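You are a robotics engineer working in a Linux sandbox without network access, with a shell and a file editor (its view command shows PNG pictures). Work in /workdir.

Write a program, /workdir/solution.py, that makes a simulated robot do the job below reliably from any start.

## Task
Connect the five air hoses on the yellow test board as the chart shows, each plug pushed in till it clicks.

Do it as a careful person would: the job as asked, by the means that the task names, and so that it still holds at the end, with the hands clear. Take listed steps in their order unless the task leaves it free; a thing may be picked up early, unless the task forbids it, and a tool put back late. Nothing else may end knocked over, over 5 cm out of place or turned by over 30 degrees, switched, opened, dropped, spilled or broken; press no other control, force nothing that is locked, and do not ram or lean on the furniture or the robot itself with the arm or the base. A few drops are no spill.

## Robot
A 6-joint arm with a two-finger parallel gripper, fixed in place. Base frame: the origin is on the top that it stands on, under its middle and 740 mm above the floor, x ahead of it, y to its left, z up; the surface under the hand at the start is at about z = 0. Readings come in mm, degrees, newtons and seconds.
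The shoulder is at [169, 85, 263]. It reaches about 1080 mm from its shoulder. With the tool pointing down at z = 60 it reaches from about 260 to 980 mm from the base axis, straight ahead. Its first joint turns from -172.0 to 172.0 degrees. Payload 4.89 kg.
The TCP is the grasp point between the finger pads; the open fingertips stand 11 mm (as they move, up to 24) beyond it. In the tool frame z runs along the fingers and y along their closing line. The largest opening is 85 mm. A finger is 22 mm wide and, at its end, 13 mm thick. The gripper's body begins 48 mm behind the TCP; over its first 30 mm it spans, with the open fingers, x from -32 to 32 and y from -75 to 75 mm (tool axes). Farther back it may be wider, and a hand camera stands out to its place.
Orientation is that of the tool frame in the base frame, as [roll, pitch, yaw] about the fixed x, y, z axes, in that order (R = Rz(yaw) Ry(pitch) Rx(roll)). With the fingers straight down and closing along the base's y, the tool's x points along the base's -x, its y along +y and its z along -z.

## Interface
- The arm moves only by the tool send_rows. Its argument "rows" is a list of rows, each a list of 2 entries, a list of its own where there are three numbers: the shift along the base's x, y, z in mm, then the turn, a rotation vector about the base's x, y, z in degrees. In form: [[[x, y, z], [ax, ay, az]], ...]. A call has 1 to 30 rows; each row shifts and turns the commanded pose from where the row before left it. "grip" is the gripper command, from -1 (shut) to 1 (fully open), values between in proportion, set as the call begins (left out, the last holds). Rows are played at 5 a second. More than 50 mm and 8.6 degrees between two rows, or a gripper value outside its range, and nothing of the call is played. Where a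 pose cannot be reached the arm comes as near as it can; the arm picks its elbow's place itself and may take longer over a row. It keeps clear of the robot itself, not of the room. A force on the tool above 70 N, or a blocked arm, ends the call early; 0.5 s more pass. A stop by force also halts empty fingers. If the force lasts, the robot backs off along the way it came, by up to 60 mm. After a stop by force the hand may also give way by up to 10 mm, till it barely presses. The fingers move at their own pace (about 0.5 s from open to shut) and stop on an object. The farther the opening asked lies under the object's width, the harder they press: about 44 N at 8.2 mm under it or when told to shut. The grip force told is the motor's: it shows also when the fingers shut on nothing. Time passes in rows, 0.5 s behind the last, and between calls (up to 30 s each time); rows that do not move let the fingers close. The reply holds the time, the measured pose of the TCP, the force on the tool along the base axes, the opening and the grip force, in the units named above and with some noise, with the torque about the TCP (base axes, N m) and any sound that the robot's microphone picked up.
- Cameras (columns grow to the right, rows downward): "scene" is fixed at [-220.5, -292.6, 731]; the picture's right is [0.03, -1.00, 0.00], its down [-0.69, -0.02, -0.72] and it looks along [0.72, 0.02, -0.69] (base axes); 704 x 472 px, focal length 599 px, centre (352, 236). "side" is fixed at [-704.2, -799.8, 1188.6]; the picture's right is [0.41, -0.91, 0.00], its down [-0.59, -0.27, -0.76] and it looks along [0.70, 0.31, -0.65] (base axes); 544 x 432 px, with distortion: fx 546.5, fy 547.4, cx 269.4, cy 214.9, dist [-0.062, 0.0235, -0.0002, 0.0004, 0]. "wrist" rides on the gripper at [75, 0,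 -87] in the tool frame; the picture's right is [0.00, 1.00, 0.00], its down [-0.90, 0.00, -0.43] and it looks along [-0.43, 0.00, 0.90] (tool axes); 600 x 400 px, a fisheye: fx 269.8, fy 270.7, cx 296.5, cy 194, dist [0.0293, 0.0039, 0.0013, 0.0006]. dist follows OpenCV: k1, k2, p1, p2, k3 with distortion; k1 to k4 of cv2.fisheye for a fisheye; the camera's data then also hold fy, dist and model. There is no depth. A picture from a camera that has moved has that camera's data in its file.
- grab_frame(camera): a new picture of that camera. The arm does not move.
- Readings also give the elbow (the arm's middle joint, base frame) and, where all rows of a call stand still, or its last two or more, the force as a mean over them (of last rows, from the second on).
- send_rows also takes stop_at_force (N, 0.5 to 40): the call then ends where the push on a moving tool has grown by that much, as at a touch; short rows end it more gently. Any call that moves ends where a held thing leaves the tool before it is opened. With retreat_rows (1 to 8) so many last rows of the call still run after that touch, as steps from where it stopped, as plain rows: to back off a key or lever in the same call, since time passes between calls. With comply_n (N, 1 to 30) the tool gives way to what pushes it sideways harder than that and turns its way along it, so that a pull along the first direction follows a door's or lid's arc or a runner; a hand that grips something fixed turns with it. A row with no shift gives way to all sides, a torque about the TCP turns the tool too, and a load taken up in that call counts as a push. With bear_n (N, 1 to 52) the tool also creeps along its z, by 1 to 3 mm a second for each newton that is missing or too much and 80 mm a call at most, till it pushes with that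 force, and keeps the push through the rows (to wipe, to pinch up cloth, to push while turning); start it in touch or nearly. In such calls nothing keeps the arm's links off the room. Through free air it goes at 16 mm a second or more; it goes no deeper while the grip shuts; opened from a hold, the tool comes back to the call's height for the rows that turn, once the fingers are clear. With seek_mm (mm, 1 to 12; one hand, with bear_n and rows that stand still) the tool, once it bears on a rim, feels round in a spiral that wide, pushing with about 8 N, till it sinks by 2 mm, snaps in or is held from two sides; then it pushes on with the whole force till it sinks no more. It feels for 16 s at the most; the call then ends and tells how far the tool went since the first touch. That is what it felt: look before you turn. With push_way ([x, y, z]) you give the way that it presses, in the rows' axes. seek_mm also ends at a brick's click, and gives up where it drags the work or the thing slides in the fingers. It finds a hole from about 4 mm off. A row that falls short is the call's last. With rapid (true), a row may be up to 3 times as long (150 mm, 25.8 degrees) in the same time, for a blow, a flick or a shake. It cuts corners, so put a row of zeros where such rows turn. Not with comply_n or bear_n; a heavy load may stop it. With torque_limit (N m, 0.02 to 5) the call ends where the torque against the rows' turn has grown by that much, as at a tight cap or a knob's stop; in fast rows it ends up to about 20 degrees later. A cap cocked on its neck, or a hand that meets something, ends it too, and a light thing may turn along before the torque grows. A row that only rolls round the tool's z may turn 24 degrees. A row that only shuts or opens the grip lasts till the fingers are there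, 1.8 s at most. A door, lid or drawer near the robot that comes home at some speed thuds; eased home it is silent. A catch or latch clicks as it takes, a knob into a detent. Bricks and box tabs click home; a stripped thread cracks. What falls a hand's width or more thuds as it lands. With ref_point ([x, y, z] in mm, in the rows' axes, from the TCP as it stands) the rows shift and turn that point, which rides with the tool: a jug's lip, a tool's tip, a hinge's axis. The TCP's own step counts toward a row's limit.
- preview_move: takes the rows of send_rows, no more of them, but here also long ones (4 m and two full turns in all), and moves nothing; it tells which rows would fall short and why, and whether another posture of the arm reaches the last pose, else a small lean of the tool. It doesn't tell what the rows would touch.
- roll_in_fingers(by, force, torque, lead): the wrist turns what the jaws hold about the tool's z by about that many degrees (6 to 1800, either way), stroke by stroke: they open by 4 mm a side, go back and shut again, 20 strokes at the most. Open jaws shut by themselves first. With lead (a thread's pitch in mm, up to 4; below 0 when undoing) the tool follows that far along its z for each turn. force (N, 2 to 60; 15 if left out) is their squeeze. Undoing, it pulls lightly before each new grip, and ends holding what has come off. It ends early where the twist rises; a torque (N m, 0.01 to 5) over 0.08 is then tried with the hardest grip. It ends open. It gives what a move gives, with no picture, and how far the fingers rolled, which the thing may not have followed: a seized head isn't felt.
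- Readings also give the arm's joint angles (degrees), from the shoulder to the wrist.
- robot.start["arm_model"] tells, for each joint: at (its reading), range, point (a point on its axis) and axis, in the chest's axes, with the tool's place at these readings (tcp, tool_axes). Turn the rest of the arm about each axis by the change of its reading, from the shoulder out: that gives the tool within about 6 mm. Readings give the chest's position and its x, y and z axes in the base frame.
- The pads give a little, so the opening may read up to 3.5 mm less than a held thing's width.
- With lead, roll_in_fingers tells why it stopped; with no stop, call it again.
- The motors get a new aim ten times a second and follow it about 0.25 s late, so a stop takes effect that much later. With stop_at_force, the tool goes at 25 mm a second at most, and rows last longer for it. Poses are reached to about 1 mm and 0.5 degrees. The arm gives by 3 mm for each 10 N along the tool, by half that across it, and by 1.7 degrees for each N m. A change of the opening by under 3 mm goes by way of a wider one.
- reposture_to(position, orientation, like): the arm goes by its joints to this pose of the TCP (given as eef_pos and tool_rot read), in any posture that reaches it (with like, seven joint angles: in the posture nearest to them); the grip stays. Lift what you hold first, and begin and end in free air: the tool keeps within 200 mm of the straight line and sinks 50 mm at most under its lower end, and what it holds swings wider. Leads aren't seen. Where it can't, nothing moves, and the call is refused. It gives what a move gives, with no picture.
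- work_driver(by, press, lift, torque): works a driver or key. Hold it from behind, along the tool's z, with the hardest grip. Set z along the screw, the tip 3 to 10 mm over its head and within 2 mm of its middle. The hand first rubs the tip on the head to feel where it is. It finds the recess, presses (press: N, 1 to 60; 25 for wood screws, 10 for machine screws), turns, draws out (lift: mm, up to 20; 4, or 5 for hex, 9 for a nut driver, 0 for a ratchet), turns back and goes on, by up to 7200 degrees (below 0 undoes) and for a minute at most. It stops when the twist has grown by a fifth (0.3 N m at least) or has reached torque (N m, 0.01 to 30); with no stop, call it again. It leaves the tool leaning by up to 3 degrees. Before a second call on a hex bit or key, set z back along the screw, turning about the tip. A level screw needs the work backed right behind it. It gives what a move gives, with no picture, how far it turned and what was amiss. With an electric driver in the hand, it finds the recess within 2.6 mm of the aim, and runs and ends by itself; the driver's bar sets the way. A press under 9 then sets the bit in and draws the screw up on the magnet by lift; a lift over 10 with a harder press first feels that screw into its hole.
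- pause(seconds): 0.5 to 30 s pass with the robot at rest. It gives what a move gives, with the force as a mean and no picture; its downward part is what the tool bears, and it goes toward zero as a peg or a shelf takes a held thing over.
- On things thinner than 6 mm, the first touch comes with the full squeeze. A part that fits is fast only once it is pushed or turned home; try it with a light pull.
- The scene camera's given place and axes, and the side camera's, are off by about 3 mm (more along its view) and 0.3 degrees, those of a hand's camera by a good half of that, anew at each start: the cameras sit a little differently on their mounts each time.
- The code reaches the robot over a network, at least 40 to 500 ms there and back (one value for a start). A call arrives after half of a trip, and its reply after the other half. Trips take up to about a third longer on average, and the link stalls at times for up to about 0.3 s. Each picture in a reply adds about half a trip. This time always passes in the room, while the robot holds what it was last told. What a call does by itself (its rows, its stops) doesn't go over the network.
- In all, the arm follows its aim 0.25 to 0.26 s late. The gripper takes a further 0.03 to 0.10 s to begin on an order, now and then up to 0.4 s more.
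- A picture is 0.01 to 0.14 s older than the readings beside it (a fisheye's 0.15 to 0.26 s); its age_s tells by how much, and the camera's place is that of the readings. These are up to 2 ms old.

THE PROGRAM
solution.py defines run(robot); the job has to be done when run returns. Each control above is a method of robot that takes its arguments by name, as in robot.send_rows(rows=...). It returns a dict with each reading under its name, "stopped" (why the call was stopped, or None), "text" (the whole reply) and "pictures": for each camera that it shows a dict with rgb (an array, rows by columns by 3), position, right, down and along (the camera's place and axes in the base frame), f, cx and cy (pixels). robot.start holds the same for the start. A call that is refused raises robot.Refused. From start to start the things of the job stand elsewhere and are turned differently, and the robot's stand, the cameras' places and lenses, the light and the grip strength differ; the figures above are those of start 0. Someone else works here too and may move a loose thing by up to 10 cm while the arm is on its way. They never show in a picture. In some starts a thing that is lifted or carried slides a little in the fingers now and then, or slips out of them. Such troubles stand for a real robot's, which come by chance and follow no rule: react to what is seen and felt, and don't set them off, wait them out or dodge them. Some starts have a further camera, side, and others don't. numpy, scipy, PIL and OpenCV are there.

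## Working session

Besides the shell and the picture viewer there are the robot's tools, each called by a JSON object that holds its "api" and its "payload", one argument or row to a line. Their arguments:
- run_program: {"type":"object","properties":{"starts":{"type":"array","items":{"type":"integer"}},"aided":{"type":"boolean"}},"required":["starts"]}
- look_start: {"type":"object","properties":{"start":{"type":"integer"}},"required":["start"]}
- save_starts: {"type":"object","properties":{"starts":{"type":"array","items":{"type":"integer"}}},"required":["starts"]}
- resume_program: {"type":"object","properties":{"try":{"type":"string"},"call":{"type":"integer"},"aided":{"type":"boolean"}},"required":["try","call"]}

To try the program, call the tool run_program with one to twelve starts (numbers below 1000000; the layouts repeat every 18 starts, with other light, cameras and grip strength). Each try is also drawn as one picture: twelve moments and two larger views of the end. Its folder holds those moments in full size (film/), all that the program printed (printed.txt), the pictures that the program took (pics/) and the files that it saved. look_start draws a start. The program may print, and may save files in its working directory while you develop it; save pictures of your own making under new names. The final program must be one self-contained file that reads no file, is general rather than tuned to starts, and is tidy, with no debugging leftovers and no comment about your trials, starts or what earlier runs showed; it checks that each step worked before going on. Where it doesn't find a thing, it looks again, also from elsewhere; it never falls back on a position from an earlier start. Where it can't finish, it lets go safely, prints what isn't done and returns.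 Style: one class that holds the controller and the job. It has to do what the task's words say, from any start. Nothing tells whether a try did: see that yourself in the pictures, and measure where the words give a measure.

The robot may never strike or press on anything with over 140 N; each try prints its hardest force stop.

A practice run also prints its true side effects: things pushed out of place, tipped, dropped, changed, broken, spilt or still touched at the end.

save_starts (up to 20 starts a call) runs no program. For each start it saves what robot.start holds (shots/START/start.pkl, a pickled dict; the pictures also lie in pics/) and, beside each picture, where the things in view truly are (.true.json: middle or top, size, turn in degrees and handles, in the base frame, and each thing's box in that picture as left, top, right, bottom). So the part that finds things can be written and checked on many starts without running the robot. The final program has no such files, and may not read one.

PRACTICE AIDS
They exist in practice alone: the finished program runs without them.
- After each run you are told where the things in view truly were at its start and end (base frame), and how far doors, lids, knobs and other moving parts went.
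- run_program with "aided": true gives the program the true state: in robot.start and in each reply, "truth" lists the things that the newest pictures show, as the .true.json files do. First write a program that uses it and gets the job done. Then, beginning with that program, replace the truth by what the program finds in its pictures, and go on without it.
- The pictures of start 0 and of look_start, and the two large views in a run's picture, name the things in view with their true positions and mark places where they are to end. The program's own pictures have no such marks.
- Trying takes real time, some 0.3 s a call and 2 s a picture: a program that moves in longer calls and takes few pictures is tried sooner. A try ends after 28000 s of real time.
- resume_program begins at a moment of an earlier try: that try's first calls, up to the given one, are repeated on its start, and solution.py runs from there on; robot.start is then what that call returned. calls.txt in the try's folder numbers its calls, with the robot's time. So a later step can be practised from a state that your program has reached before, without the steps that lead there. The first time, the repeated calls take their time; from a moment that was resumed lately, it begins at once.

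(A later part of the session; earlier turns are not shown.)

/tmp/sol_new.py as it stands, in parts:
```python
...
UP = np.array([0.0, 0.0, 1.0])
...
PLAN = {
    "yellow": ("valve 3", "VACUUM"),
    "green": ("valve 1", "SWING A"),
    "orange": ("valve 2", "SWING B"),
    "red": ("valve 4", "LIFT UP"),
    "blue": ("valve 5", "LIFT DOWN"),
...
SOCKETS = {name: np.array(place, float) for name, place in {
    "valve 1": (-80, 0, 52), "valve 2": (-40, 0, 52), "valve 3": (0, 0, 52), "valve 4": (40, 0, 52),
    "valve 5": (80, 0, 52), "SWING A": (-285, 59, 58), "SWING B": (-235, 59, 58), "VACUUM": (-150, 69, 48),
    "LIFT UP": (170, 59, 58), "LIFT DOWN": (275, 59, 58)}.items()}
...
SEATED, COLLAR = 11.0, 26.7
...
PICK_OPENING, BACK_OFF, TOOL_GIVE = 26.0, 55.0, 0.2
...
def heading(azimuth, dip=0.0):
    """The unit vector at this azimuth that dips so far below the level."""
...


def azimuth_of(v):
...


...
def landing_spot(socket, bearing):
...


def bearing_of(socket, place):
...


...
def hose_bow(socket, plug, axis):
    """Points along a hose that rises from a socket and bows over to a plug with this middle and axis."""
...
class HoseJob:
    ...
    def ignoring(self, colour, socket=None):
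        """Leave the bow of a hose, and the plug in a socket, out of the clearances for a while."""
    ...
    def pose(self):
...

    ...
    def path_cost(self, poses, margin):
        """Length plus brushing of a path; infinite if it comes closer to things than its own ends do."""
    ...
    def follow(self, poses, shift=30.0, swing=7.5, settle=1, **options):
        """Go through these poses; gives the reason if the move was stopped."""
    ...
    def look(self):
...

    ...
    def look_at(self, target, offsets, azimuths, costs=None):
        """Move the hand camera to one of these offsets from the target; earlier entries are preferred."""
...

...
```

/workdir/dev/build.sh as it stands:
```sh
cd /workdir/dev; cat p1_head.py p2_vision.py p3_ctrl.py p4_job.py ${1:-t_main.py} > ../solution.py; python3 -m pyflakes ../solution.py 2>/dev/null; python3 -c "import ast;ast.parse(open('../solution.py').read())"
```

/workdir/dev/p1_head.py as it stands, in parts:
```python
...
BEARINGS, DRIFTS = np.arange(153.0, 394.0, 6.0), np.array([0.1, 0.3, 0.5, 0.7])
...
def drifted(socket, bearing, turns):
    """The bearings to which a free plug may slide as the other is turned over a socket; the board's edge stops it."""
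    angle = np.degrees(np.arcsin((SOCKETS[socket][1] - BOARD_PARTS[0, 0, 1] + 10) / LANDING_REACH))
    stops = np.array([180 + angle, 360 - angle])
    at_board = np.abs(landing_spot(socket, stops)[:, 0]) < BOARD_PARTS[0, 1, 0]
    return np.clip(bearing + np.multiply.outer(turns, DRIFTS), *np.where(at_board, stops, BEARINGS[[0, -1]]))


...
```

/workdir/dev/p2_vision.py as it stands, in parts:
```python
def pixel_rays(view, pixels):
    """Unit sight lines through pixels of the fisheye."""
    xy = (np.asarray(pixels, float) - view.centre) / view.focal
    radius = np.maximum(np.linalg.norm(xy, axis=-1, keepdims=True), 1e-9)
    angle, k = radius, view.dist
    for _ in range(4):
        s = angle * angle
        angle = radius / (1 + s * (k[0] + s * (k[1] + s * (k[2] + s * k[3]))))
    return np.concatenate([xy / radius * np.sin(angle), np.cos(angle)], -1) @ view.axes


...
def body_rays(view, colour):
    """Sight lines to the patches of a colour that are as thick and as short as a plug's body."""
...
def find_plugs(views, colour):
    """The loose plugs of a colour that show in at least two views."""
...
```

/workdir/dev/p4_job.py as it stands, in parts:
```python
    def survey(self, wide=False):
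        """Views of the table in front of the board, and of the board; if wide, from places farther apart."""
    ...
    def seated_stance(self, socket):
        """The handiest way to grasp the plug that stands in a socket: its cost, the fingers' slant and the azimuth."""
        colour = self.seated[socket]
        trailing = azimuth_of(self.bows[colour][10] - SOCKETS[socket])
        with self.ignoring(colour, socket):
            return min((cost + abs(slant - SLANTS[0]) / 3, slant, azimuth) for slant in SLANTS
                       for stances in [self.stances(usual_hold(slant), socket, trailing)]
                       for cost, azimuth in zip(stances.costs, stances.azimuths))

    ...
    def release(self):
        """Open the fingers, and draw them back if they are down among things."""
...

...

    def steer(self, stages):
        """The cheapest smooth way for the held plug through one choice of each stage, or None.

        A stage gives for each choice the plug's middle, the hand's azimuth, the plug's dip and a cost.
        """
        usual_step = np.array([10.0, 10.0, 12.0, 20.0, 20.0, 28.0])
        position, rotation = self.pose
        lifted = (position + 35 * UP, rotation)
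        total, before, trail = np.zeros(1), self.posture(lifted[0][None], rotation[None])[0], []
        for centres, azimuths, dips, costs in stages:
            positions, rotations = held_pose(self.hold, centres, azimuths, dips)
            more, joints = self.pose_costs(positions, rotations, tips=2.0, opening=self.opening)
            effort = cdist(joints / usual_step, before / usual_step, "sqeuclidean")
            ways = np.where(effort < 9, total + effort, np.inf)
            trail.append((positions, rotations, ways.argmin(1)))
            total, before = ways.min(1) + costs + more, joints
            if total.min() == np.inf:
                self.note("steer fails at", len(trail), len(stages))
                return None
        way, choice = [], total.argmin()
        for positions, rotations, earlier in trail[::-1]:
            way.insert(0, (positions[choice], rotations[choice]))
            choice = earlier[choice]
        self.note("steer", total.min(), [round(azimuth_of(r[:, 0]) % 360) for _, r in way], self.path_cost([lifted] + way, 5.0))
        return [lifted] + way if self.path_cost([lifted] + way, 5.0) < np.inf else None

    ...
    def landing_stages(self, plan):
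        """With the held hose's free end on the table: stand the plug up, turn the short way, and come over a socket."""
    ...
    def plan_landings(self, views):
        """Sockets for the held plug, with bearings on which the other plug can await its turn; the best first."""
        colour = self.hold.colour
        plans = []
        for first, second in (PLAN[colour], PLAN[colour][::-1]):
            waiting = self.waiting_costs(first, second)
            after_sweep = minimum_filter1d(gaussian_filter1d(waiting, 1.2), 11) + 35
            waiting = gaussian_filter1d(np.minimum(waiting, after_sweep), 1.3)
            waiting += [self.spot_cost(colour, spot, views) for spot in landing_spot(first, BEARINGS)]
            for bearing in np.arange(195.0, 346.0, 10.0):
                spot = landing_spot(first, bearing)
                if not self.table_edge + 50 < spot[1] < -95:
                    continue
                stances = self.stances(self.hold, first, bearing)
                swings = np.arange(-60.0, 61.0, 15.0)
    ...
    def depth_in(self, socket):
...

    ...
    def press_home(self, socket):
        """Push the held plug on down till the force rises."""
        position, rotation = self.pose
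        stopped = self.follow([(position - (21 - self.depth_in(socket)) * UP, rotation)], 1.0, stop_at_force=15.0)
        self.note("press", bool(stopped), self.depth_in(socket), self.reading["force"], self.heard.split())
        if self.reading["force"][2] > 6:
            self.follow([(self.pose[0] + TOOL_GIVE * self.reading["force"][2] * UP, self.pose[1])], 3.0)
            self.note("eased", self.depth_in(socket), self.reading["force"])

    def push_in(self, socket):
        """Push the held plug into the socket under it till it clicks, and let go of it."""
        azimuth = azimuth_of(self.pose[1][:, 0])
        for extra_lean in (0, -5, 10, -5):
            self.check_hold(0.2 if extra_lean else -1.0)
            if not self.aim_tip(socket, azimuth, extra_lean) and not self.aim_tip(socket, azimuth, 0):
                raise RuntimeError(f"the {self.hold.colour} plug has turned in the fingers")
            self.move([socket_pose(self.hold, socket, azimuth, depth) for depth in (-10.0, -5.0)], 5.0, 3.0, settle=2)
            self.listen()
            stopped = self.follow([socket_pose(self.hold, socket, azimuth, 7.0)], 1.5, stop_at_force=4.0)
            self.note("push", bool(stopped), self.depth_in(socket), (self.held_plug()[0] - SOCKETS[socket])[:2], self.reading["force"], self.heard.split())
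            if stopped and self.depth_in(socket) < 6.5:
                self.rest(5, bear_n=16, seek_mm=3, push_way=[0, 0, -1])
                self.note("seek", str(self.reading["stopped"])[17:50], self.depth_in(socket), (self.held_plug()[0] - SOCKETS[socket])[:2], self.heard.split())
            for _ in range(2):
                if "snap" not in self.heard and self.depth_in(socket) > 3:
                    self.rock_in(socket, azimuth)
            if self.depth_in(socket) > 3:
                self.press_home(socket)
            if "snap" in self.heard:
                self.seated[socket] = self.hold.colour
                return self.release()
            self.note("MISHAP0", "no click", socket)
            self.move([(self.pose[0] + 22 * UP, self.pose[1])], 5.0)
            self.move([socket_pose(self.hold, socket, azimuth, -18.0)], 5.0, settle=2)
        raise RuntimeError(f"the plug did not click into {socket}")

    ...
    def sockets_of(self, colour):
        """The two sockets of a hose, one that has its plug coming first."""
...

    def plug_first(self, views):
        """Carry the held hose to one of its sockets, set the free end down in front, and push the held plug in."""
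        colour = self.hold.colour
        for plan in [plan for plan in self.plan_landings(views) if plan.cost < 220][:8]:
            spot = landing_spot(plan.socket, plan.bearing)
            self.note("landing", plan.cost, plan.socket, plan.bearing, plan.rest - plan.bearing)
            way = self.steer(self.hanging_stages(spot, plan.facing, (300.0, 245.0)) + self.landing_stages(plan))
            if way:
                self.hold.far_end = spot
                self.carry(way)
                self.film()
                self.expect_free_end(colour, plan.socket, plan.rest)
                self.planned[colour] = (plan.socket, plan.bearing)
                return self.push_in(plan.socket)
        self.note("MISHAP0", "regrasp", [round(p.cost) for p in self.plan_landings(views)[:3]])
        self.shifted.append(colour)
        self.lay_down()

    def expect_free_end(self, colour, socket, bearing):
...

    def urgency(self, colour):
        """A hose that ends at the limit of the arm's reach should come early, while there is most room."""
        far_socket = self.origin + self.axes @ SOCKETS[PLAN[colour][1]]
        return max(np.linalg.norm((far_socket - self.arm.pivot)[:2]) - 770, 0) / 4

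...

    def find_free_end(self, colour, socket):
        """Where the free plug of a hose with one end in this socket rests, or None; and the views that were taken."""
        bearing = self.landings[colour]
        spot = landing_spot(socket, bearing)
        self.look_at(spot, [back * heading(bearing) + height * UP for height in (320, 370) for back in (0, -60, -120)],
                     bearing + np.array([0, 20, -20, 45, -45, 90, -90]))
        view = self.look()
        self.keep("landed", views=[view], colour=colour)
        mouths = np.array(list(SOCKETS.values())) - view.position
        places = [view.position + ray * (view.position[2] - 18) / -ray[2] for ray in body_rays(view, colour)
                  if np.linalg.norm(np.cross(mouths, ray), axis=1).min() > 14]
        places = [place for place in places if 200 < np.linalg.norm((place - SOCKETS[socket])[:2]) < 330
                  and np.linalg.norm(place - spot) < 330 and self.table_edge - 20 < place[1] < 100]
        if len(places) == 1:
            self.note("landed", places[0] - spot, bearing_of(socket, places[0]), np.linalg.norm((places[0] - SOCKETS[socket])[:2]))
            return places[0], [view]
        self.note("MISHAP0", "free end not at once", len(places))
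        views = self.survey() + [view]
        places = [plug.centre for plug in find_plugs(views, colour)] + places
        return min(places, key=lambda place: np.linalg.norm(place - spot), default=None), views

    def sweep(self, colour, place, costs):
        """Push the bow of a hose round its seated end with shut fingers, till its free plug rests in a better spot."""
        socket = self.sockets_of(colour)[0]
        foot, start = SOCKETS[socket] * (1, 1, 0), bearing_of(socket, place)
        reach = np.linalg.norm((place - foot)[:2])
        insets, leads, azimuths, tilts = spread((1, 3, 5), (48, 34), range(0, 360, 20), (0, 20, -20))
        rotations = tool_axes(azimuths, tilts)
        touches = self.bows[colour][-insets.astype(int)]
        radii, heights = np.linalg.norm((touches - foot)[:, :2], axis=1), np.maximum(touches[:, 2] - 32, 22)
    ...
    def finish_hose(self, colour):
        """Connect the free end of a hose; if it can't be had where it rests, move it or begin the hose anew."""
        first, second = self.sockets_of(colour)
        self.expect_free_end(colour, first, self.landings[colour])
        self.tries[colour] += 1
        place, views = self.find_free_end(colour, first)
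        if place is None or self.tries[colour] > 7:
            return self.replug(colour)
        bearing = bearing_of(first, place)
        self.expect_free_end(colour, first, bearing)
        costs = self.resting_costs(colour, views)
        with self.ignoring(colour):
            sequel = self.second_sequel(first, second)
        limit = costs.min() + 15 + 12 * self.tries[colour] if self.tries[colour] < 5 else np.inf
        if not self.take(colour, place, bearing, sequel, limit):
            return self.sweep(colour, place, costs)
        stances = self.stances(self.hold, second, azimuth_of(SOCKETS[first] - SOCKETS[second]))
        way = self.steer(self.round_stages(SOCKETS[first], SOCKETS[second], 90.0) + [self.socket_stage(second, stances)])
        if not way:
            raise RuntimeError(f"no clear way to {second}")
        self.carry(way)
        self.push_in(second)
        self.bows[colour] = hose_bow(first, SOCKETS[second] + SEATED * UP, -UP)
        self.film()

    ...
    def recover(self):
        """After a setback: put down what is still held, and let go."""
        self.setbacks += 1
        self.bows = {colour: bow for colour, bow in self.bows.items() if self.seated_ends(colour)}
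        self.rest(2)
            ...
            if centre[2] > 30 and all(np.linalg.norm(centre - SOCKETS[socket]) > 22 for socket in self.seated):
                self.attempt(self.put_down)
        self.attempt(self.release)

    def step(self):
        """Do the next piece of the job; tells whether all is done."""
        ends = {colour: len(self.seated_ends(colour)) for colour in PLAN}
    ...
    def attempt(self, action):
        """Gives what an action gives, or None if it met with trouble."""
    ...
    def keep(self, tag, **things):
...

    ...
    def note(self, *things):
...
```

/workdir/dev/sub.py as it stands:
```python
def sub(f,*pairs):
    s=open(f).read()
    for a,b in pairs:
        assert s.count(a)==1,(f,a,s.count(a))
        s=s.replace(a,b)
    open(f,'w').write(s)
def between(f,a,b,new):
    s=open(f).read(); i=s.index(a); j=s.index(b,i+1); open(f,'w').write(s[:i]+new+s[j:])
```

```bash
cd /workdir/dev; python3 - <<'E'
from sub import *
sub('p4_job.py',
('''        trailing = azimuth_of(self.bows[colour][10] - SOCKETS[socket])
        with self.ignoring(colour, socket):''','''        trailing = azimuth_of(self.bows[colour][10] - SOCKETS[socket])
        with self.ignoring(colour, socket):'''),
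('''    def steer(self, stages):
        """The cheapest smooth way for the held plug through one choice of each stage, or None.
''','''    def steer(self, stages, limit=np.inf):
        """The cheapest smooth way for the held plug through one choice of each stage; None if it exceeds the limit.
'''),
('''        return [lifted] + way if self.path_cost([lifted] + way, 5.0) < np.inf else None''',
 '''        return [lifted] + way if self.path_cost([lifted] + way, 5.0) < limit else None'''),
('''        for plan in [plan for plan in self.plan_landings(views) if plan.cost < 220][:8]:
''','''        plans = [plan for plan in self.plan_landings(views) if plan.cost < 220][:8]
        for limit, plan in product((90.0, np.inf), plans):
'''),
('''(300.0, 245.0)) + self.landing_stages(plan))''','''(300.0, 245.0)) + self.landing_stages(plan), limit)'''),
('''11) + 35''','''11) + 50'''),
('''        if self.reading["force"][2] > 6:
            self.follow([(self.pose[0] + TOOL_GIVE * self.reading["force"][2] * UP, self.pose[1])], 3.0)
            self.note("eased", self.depth_in(socket), self.reading["force"])
''','''        for _ in range(4):
            if self.reading["force"][2] > 6:
                self.follow([(self.pose[0] + TOOL_GIVE * self.reading["force"][2] * UP, self.pose[1])], 3.0)
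                self.note("eased", self.depth_in(socket), self.reading["force"])
'''),
('''                self.seated[socket] = self.hold.colour
                return self.release()''','''                self.seated[socket] = self.hold.colour
                self.expect_bow(self.hold.colour)
                return self.release()'''),
('''        self.push_in(second)
        self.bows[colour] = hose_bow(first, SOCKETS[second] + SEATED * UP, -UP)
''','''        self.push_in(second)
'''),
('''    def urgency(self, colour):''','''    def expect_bow(self, colour):
        """Set the bow of a hose that isn't held by which of its ends are seated."""
        first, second = self.sockets_of(colour)
        if second in self.seated:
            self.bows[colour] = hose_bow(first, SOCKETS[second] + SEATED * UP, -UP)
        elif first in self.seated:
            self.expect_free_end(colour, first, self.landings[colour])
        else:
            self.bows.pop(colour, None)

    def urgency(self, colour):'''),
('''                self.attempt(self.put_down)
        self.attempt(self.release)
''','''                self.attempt(self.put_down)
        self.attempt(self.release)
        for colour in PLAN:
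            self.expect_bow(colour)
'''),
('''        self.expect_free_end(colour, first, self.landings[colour])
        self.tries[colour] += 1''','''        self.expect_bow(colour)
        self.tries[colour] += 1'''),
)
between('p4_job.py','    def find_free_end(','    def sweep(','''    def look_round(self, colour, socket, bearing):
        """Look where a free plug would rest on a bearing from a socket: the places that might be it, and the view."""
        spot = landing_spot(socket, bearing)
        self.look_at(spot, [back * heading(bearing) + height * UP for height in (320, 370) for back in (0, -60, -120)],
                     bearing + np.array([0, 20, -20, 45, -45, 90, -90]))
        view = self.look()
        self.keep("landed", views=[view], colour=colour)
        mouths = np.array(list(SOCKETS.values())) - view.position
        places = [view.position + ray * (view.position[2] - 18) / -ray[2] for ray in body_rays(view, colour)
                  if np.linalg.norm(np.cross(mouths, ray), axis=1).min() > 14]
        return [place for place in places if 200 < np.linalg.norm((place - SOCKETS[socket])[:2]) < 330
                and np.linalg.norm(place - spot) < 330 and self.table_edge - 20 < place[1] < 100], view

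    def find_free_end(self, colour, socket):
        """Where the free plug of a hose with one end in this socket rests, or None; and the views that were taken."""
        places, view = self.look_round(colour, socket, self.landings[colour])
        spot, views = landing_spot(socket, self.landings[colour]), [view]
        if len(places) != 1:
            self.note("MISHAP0", "free end not at once", len(places))
            views += self.survey()
            places = [plug.centre for plug in find_plugs(views, colour)] or places
        for bearing in (355.0, 185.0):
            if not places:
                places, _ = self.attempt(lambda: self.look_round(colour, socket, bearing)) or ([], None)
        place = min(places, key=lambda place: np.linalg.norm(place - spot), default=None)
        if place is not None: self.note("landed", place - spot, bearing_of(socket, place), np.linalg.norm((place - SOCKETS[socket])[:2]))
        return place, views

''')
E
sh build.sh; grep -n "free end not at once 2" -A3 ../runs/026_start65/log.txt ../runs/028_start83/log.txt ../runs/028_start87/log.txt ../runs/026_start50/log.txt | cut -c1-200; grep -n "free end not at once 3" -A8 ../runs/026_start65/log.txt | cut -c1-200
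```

```text
../runs/026_start65/log.txt:138:[820] MISHAP0 free end not at once 2
../runs/026_start65/log.txt-139-[830] MISHAP0 replug orange
../runs/026_start65/log.txt-140-[830] grip seated SWING B 0.0 14.01 56.0 260.0
../runs/026_start65/log.txt-141-[841] hold 13.8 27.8 [0.93, 0.0, 24.01] 56.3
--
../runs/026_start65/log.txt:150:[894] MISHAP0 free end not at once 2
../runs/026_start65/log.txt-151-[919]  plug [232.2, -53.5, 13.0] [333.0, 37.0, -24.0] [0.24, 0.19] 0.32 1.0 true off [-2.9, 1.2, 0.8, 0.1, 1.5]
../runs/026_start65/log.txt-152-[919] dear 43.77 41.25 {}
../runs/026_start65/log.txt-153-[919] MISHAP RuntimeError("the orange hose can't be swept to a better spot")
../runs/026_start65/log.txt:154:[930] MISHAP0 free end not at once 2
../runs/026_start65/log.txt-155-[962]  plug [232.2, -53.7, 12.5] [335.0, 40.0, 11.0] [0.19, 0.26] 0.51 1.0 true off [-3.3, 1.3, 1.2, -1.5, 4.6]
../runs/026_start65/log.txt-156-[962] dear 88.72 77.25 {}
../runs/026_start65/log.txt-157-[962] MISHAP0 sweep orange 351.76 321.0 6.52 1.0 34.0 260.0 -20.0
--
../runs/028_start83/log.txt:125:[845] MISHAP0 free end not at once 2
../runs/028_start83/log.txt-126-[872]  plug [-4.4, -51.3, 17.8] [317.0, 52.0, -34.0] [0.19, 0.23, 0.2] 0.56 1.0 true off [-1.9, -0.8, 0.7, 0.6, 1.1]
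../runs/028_start83/log.txt-127-[872] grasp 72.74 {'yellow': 12}
../runs/028_start83/log.txt-128-[879] hold 16.4 25.7 [-8.44, -0.0, 27.35] 49.11
--
../runs/028_start87/log.txt:110:[814] MISHAP0 free end not at once 2
../runs/028_start87/log.txt-111-[861]  plug [221.3, -54.2, 15.6] [341.0, 45.0, -16.0] [0.16, 0.24, 0.18] 0.41 0.96 true off [-1.4, -0.6, 1.9, -1.5, 4.7]
../runs/028_start87/log.txt-112-[861] grasp 28.63 {}
../runs/028_start87/log.txt-113-[870] hold 14.1 42.5 [1.42, 0.0, 21.51] 56.18
--
../runs/026_start50/log.txt:41:[324] MISHAP0 free end not at once 2
../runs/026_start50/log.txt-42-[350]  plug [267.4, -173.8, 14.6] [313.0, 39.0, -4.0] [0.13, 0.15, 0.1] 0.58 1.0 true off [-1.7, -1.1, 0.3, -0.2, 2.2]
../runs/026_start50/log.txt-43-[350] grasp 0.47 {}
../runs/026_start50/log.txt-44-[357] hold 13.7 22.0 [-0.97, -0.0, 20.49] 42.25
--
../runs/026_start50/log.txt:92:[636] MISHAP0 free end not at once 2
../runs/026_start50/log.txt-93-[662]  plug [310.7, -127.8, 17.7] [311.0, 43.0, -30.0] [0.16, 0.13, 0.12] 0.18 1.0 true off [-1.3, -0.6, 0.6, 1.4, 4.5]
../runs/026_start50/log.txt-94-[662] grasp 1.63 {}
../runs/026_start50/log.txt-95-[669] hold 18.9 22.1 [0.59, 0.0, 19.37] 48.61
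158:[987] MISHAP0 free end not at once 3
159-[1015] MISHAP0 not seen orange
160-[1022]  plug [251.2, -3.6, 19.8] [2.0, 38.0, 7.0] [0.19, 0.24] -0.16 1.0 true off [-1.7, 1.0, 2.0, -1.4, 10.5]
161-[1022] dear inf inf {}
162-[1022] MISHAP RuntimeError("the orange hose can't be swept to a better spot")
163-[1030] landed [-37.94, 0.5, 18.0] 359.5 227.05
164-[1030] MISHAP0 replug orange
165-[1030] grip seated valve 2 0.0 5.43 42.0 270.0
166-[1044] hold 14.3 27.7 [1.22, -0.0, 21.84] 42.2
```

```bash
cd /workdir/dev; python3 - <<'E'
from sub import *
sub('p4_job.py',('''find_plugs(views, colour)] or places''','''find_plugs(views, colour)] + places'''))
E
sh build.sh; sed -i 's/\[:12\]:/[:7]:/' o50.py; python3 o50.py 028_start72:379 028_start63:1087  028_start63:680 028_start87:755 028_start82:760 2>&1 | cut -c1-250 | sed -E "s/'//g; s/\[[0-9, ]{30,}([0-9, ]{38})\]/[..\1]/" | paste -sd' ' | sed -E 's/ +\{/\n{/g; s/ +/ /g; s/ 028/\n028/g'; timeout 400 python3 fake.py 3 0 9 2>&1 | tail -8
```

```text
028_start72:379 blue
{cost: 76.8, socket: valve 5, bearing: 215.0, facing: 395.0, rest: 201.5, azimuth: 360.0} steer 212.1 [.., 45, 35, 35, 35, 35, 35, 20, 350, 360] 241.4
{cost: 78.6, socket: valve 5, bearing: 225.0, facing: 405.0, rest: 207.0, azimuth: 360.0} steer 218.9 [..45, 45, 45, 30, 15, 360, 345, 360, 360] 225.2
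{cost: 85.9, socket: valve 5, bearing: 235.0, facing: 415.0, rest: 213.0, azimuth: 360.0} steer 214.7 [.. 60, 55, 40, 40, 25, 10, 340, 355, 360] 226.0
{cost: 86.9, socket: valve 5, bearing: 205.0, facing: 385.0, rest: 196.2, azimuth: 360.0} steer 213.7 [.. 30, 25, 25, 25, 25, 10, 340, 355, 360] 247.1
{cost: 96.3, socket: LIFT DOWN, bearing: 285.0, facing: 480.0, rest: 335.0, azimuth: 230.0} steer 58.5 [..120, 120, 120, 135, 150, 180, 210, 240] 23.4
{cost: 97.2, socket: LIFT DOWN, bearing: 295.0, facing: 490.0, rest: 341.0, azimuth: 230.0} steer 50.4 [..130, 130, 130, 145, 160, 190, 220, 240] 19.2
{cost: 99.5, socket: LIFT DOWN, bearing: 275.0, facing: 470.0, rest: 327.0, azimuth: 225.0} steer 65.9 [..110, 110, 110, 125, 140, 170, 200, 240] 23.4
028_start63:1087 blue
{cost: 75.1, socket: valve 5, bearing: 235.0, facing: 415.0, rest: 213.0, azimuth: 360.0} steer 209.3 [.. 60, 55, 40, 40, 25, 10, 340, 355, 360] 226.8
{cost: 77.1, socket: valve 5, bearing: 225.0, facing: 405.0, rest: 207.0, azimuth: 360.0} steer 213.1 [..45, 45, 45, 30, 15, 360, 345, 360, 360] 226.8
{cost: 81.6, socket: valve 5, bearing: 215.0, facing: 395.0, rest: 201.5, azimuth: 360.0} steer 211.9 [.., 30, 35, 35, 35, 35, 35, 20, 350, 360] 243.7
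{cost: 94.8, socket: valve 5, bearing: 205.0, facing: 385.0, rest: 196.2, azimuth: 360.0} steer 213.0 [.. 30, 25, 25, 25, 25, 10, 340, 355, 360] 248.2
{cost: 99.8, socket: LIFT DOWN, bearing: 285.0, facing: 480.0, rest: 335.0, azimuth: 230.0} steer 51.7 [..135, 120, 120, 135, 150, 180, 210, 240] 26.0
{cost: 101.0, socket: LIFT DOWN, bearing: 295.0, facing: 490.0, rest: 341.0, azimuth: 230.0} steer 45.8 [..130, 130, 130, 145, 160, 190, 220, 240] 23.9
{cost: 101.5, socket: valve 5, bearing: 325.0, facing: 520.0, rest: 367.9, azimuth: 260.0} steer 39.8 [..160, 160, 175, 190, 220, 235, 250, 260] 32.2
028_start63:680 orange
{cost: 88.7, socket: valve 2, bearing: 325.0, facing: 535.0, rest: 344.7, azimuth: 255.0} steer 49.4 [..160, 175, 190, 220, 235, 235, 250, 255] 24.3
{cost: 91.6, socket: valve 2, bearing: 335.0, facing: 530.0, rest: 346.9, azimuth: 255.0} steer 49.5 [..170, 170, 185, 215, 230, 230, 245, 255] 27.7
{cost: 91.7, socket: valve 2, bearing: 315.0, facing: 525.0, rest: 342.4, azimuth: 255.0} steer 54.0 [..150, 165, 180, 210, 225, 225, 240, 255] 27.3
{cost: 96.9, socket: valve 2, bearing: 305.0, facing: 515.0, rest: 339.3, azimuth: 255.0} steer 62.0 [..140, 155, 170, 200, 215, 230, 245, 255] 24.0
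{cost: 108.4, socket: SWING B, bearing: 315.0, facing: 555.0, rest: 332.3, azimuth: 255.0} steer 110.8 [..195, 195, 210, 225, 240, 240, 255, 255] 55.6
{cost: 109.6, socket: SWING B, bearing: 305.0, facing: 545.0, rest: 330.0, azimuth: 255.0} steer 122.3 [..185, 185, 215, 215, 230, 230, 245, 255] 53.2
{cost: 232.1, socket: valve 2, bearing: 235.0, facing: 415.0, rest: 200.7, azimuth: 285.0} steer fails at 20 20
028_start87:755 orange
{cost: 66.5, socket: valve 2, bearing: 325.0, facing: 535.0, rest: 344.7, azimuth: 255.0} steer 44.9 [..160, 175, 190, 205, 220, 235, 250, 255] 22.3
{cost: 67.0, socket: valve 2, bearing: 335.0, facing: 530.0, rest: 346.9, azimuth: 255.0} steer 45.1 [..170, 170, 185, 200, 230, 245, 245, 255] 24.7
{cost: 74.6, socket: valve 2, bearing: 315.0, facing: 525.0, rest: 342.4, azimuth: 255.0} steer 52.8 [..165, 165, 180, 195, 210, 225, 240, 255] 27.5
{cost: 85.3, socket: valve 2, bearing: 305.0, facing: 515.0, rest: 339.3, azimuth: 255.0} steer 62.5 [..140, 155, 170, 185, 215, 230, 245, 255] 24.8
{cost: 122.2, socket: SWING B, bearing: 305.0, facing: 545.0, rest: 330.5, azimuth: 275.0} steer 236.2 [..185, 185, 200, 230, 245, 260, 275, 275] 87.5
{cost: 231.6, socket: SWING B, bearing: 315.0, facing: 450.0, rest: 332.8, azimuth: 275.0} steer 219.8 [.. 90, 105, 180, 225, 255, 270, 270, 275] 213.5
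{cost: 257.7, socket: SWING B, bearing: 295.0, facing: 430.0, rest: 328.3, azimuth: 275.0} steer 244.3 [.., 70, 70, 145, 190, 250, 265, 265, 275] 175.1
028_start82:760 orange
{cost: 67.4, socket: valve 2, bearing: 325.0, facing: 520.0, rest: 344.7, azimuth: 255.0} steer 31.8 [..160, 160, 175, 190, 220, 235, 250, 255] 21.7
{cost: 69.1, socket: SWING B, bearing: 315.0, facing: 510.0, rest: 332.2, azimuth: 250.0} steer 63.7 [..150, 150, 165, 195, 210, 225, 240, 250] 60.0
{cost: 70.0, socket: valve 2, bearing: 205.0, facing: 325.0, rest: 193.1, azimuth: 285.0} steer 53.4 [..310, 310, 310, 310, 295, 280, 280, 275] 27.6
{cost: 70.7, socket: valve 2, bearing: 315.0, facing: 510.0, rest: 342.4, azimuth: 255.0} steer 40.7 [..150, 150, 165, 180, 195, 225, 240, 255] 27.7
{cost: 71.3, socket: valve 2, bearing: 335.0, facing: 515.0, rest: 346.9, azimuth: 255.0} steer 33.8 [..155, 155, 170, 185, 215, 230, 245, 255] 36.6
{cost: 72.9, socket: SWING B, bearing: 305.0, facing: 515.0, rest: 329.9, azimuth: 250.0} steer 67.4 [..155, 155, 170, 185, 215, 230, 245, 250] 52.8
{cost: 79.4, socket: valve 2, bearing: 305.0, facing: 515.0, rest: 339.3, azimuth: 255.0} steer 46.2 [..155, 155, 170, 185, 200, 230, 245, 255] 23.0
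0[227] brush 77.0
0[228] brush 67.8
0[312] MISHAP0 sweep orange 352.0 315.0 -8.5 3.0 48.0 40.0 0.0
0[623] SEATED 10 True setbacks 0 e 3:9 e 1:47 e 2:99 e 4:7 e 5:64 e 5:65 e 5:69 e 5:83 e 5:96
9[227] brush 57.7
9[228] brush 48.8
9[608] SEATED 10 True setbacks 0 e 3:9 e 1:47 e 2:99 e 4:8 e 5:75 e 5:77 e 5:82 e 5:95 OWN:96
```

```bash
cd /workdir/dev; python3 - <<'E'
from sub import *
sub('p4_job.py',('11) + 50','11) + 35'))
sub('p1_head.py',('''*np.where(at_board, stops, BEARINGS[[0, -1]]))''','''*np.where(at_board, stops, (175, 365)))'''),
('''    """The bearings to which a free plug may slide as the other is turned over a socket; the board's edge stops it."""''',
'''    """The bearings to which a free plug may slide as the other is turned over a socket, till the board stops it."""'''))
E
sh build.sh; python3 o50.py 028_start72:379 028_start63:1087  028_start81:746 028_start88:794 2>&1 | cut -c1-250 | sed -E "s/'//g; s/\[[0-9, ]{30,}([0-9, ]{38})\]/[..\1]/" | paste -sd' ' | sed -E 's/ +\{/\n{/g; s/ +/ /g; s/ 028/\n028/g'
```

```text
028_start72:379 blue
{cost: 71.7, socket: valve 5, bearing: 325.0, facing: 520.0, rest: 356.5, azimuth: 260.0} steer 42.4 [..160, 160, 175, 190, 220, 235, 250, 260] 27.5
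{cost: 76.4, socket: valve 5, bearing: 335.0, facing: 530.0, rest: 360.1, azimuth: 260.0} steer 38.4 [..170, 170, 185, 215, 230, 245, 260, 265] 26.8
{cost: 76.5, socket: valve 5, bearing: 215.0, facing: 395.0, rest: 201.5, azimuth: 360.0} steer 212.1 [.., 45, 35, 35, 35, 35, 35, 20, 350, 360] 241.4
{cost: 78.3, socket: valve 5, bearing: 315.0, facing: 525.0, rest: 352.5, azimuth: 260.0} steer 50.2 [..165, 165, 180, 195, 225, 240, 255, 260] 23.9
{cost: 78.4, socket: valve 5, bearing: 225.0, facing: 405.0, rest: 207.0, azimuth: 360.0} steer 218.9 [..45, 45, 45, 30, 15, 360, 345, 360, 360] 225.2
{cost: 80.6, socket: LIFT DOWN, bearing: 295.0, facing: 490.0, rest: 339.5, azimuth: 235.0} steer 50.1 [..130, 130, 130, 145, 160, 190, 220, 240] 19.2
{cost: 82.0, socket: LIFT DOWN, bearing: 305.0, facing: 485.0, rest: 344.8, azimuth: 235.0} steer 46.9 [..140, 140, 140, 155, 185, 215, 230, 240] 19.7
028_start63:1087 blue
{cost: 71.6, socket: valve 5, bearing: 325.0, facing: 520.0, rest: 356.5, azimuth: 260.0} steer 39.8 [..160, 160, 175, 190, 220, 235, 250, 260] 32.2
{cost: 74.7, socket: valve 5, bearing: 235.0, facing: 415.0, rest: 213.0, azimuth: 360.0} steer 209.3 [.. 60, 55, 40, 40, 25, 10, 340, 355, 360] 226.8
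{cost: 75.2, socket: valve 5, bearing: 315.0, facing: 525.0, rest: 352.5, azimuth: 260.0} steer 43.5 [..165, 165, 180, 195, 225, 240, 255, 260] 28.5
{cost: 76.2, socket: valve 5, bearing: 335.0, facing: 530.0, rest: 360.1, azimuth: 260.0} steer 36.5 [..170, 170, 185, 215, 230, 245, 260, 265] 29.6
{cost: 76.4, socket: valve 5, bearing: 225.0, facing: 405.0, rest: 207.0, azimuth: 360.0} steer 213.1 [..45, 45, 45, 30, 15, 360, 345, 360, 360] 226.8
{cost: 80.5, socket: valve 5, bearing: 215.0, facing: 395.0, rest: 201.5, azimuth: 360.0} steer 211.9 [.., 30, 35, 35, 35, 35, 35, 20, 350, 360] 243.7
{cost: 80.9, socket: valve 5, bearing: 305.0, facing: 515.0, rest: 348.5, azimuth: 260.0} steer 50.3 [..155, 155, 170, 185, 215, 230, 245, 260] 30.8
028_start81:746 blue
{cost: 63.4, socket: valve 5, bearing: 235.0, facing: 415.0, rest: 215.0, azimuth: 365.0} steer 197.3 [.. 60, 55, 40, 40, 25, 25, 355, 355, 350] 229.3
{cost: 64.3, socket: valve 5, bearing: 225.0, facing: 405.0, rest: 209.0, azimuth: 365.0} steer 194.9 [..45, 45, 30, 30, 15, 360, 345, 360, 350] 190.6
{cost: 68.6, socket: valve 5, bearing: 215.0, facing: 395.0, rest: 203.0, azimuth: 365.0} steer 193.2 [.., 30, 35, 35, 20, 20, 5, 350, 350, 350] 202.0
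{cost: 69.1, socket: valve 5, bearing: 325.0, facing: 520.0, rest: 356.0, azimuth: 255.0} steer 40.2 [..160, 160, 175, 205, 220, 235, 250, 255] 27.5
{cost: 71.2, socket: valve 5, bearing: 315.0, facing: 525.0, rest: 352.0, azimuth: 255.0} steer 42.6 [..165, 165, 180, 195, 210, 225, 240, 255] 28.7
{cost: 74.4, socket: valve 5, bearing: 335.0, facing: 530.0, rest: 360.0, azimuth: 255.0} steer 37.5 [..170, 170, 185, 215, 230, 245, 260, 265] 26.3
{cost: 76.2, socket: valve 5, bearing: 305.0, facing: 515.0, rest: 348.0, azimuth: 255.0} steer 49.4 [..155, 155, 170, 200, 215, 230, 245, 255] 27.1
028_start88:794 blue
{cost: 66.9, socket: valve 5, bearing: 205.0, facing: 325.0, rest: 193.2, azimuth: 290.0} steer 48.1 [..310, 310, 310, 310, 295, 295, 295, 290] 25.9
{cost: 135.6, socket: valve 5, bearing: 235.0, facing: 475.0, rest: 201.2, azimuth: 290.0} steer fails at 20 20
{cost: 136.6, socket: LIFT DOWN, bearing: 235.0, facing: 475.0, rest: 208.8, azimuth: 240.0} steer fails at 18 20
{cost: 140.7, socket: LIFT DOWN, bearing: 225.0, facing: 465.0, rest: 206.5, azimuth: 235.0} steer fails at 18 20
{cost: 141.4, socket: valve 5, bearing: 225.0, facing: 465.0, rest: 197.2, azimuth: 270.0} steer fails at 20 20
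{cost: 147.1, socket: valve 5, bearing: 215.0, facing: 455.0, rest: 194.7, azimuth: 260.0} steer fails at 20 20
{cost: 153.7, socket: valve 5, bearing: 315.0, facing: 510.0, rest: 352.5, azimuth: 260.0} steer 53.6 [..150, 150, 165, 180, 210, 240, 255, 260] 28.2
```

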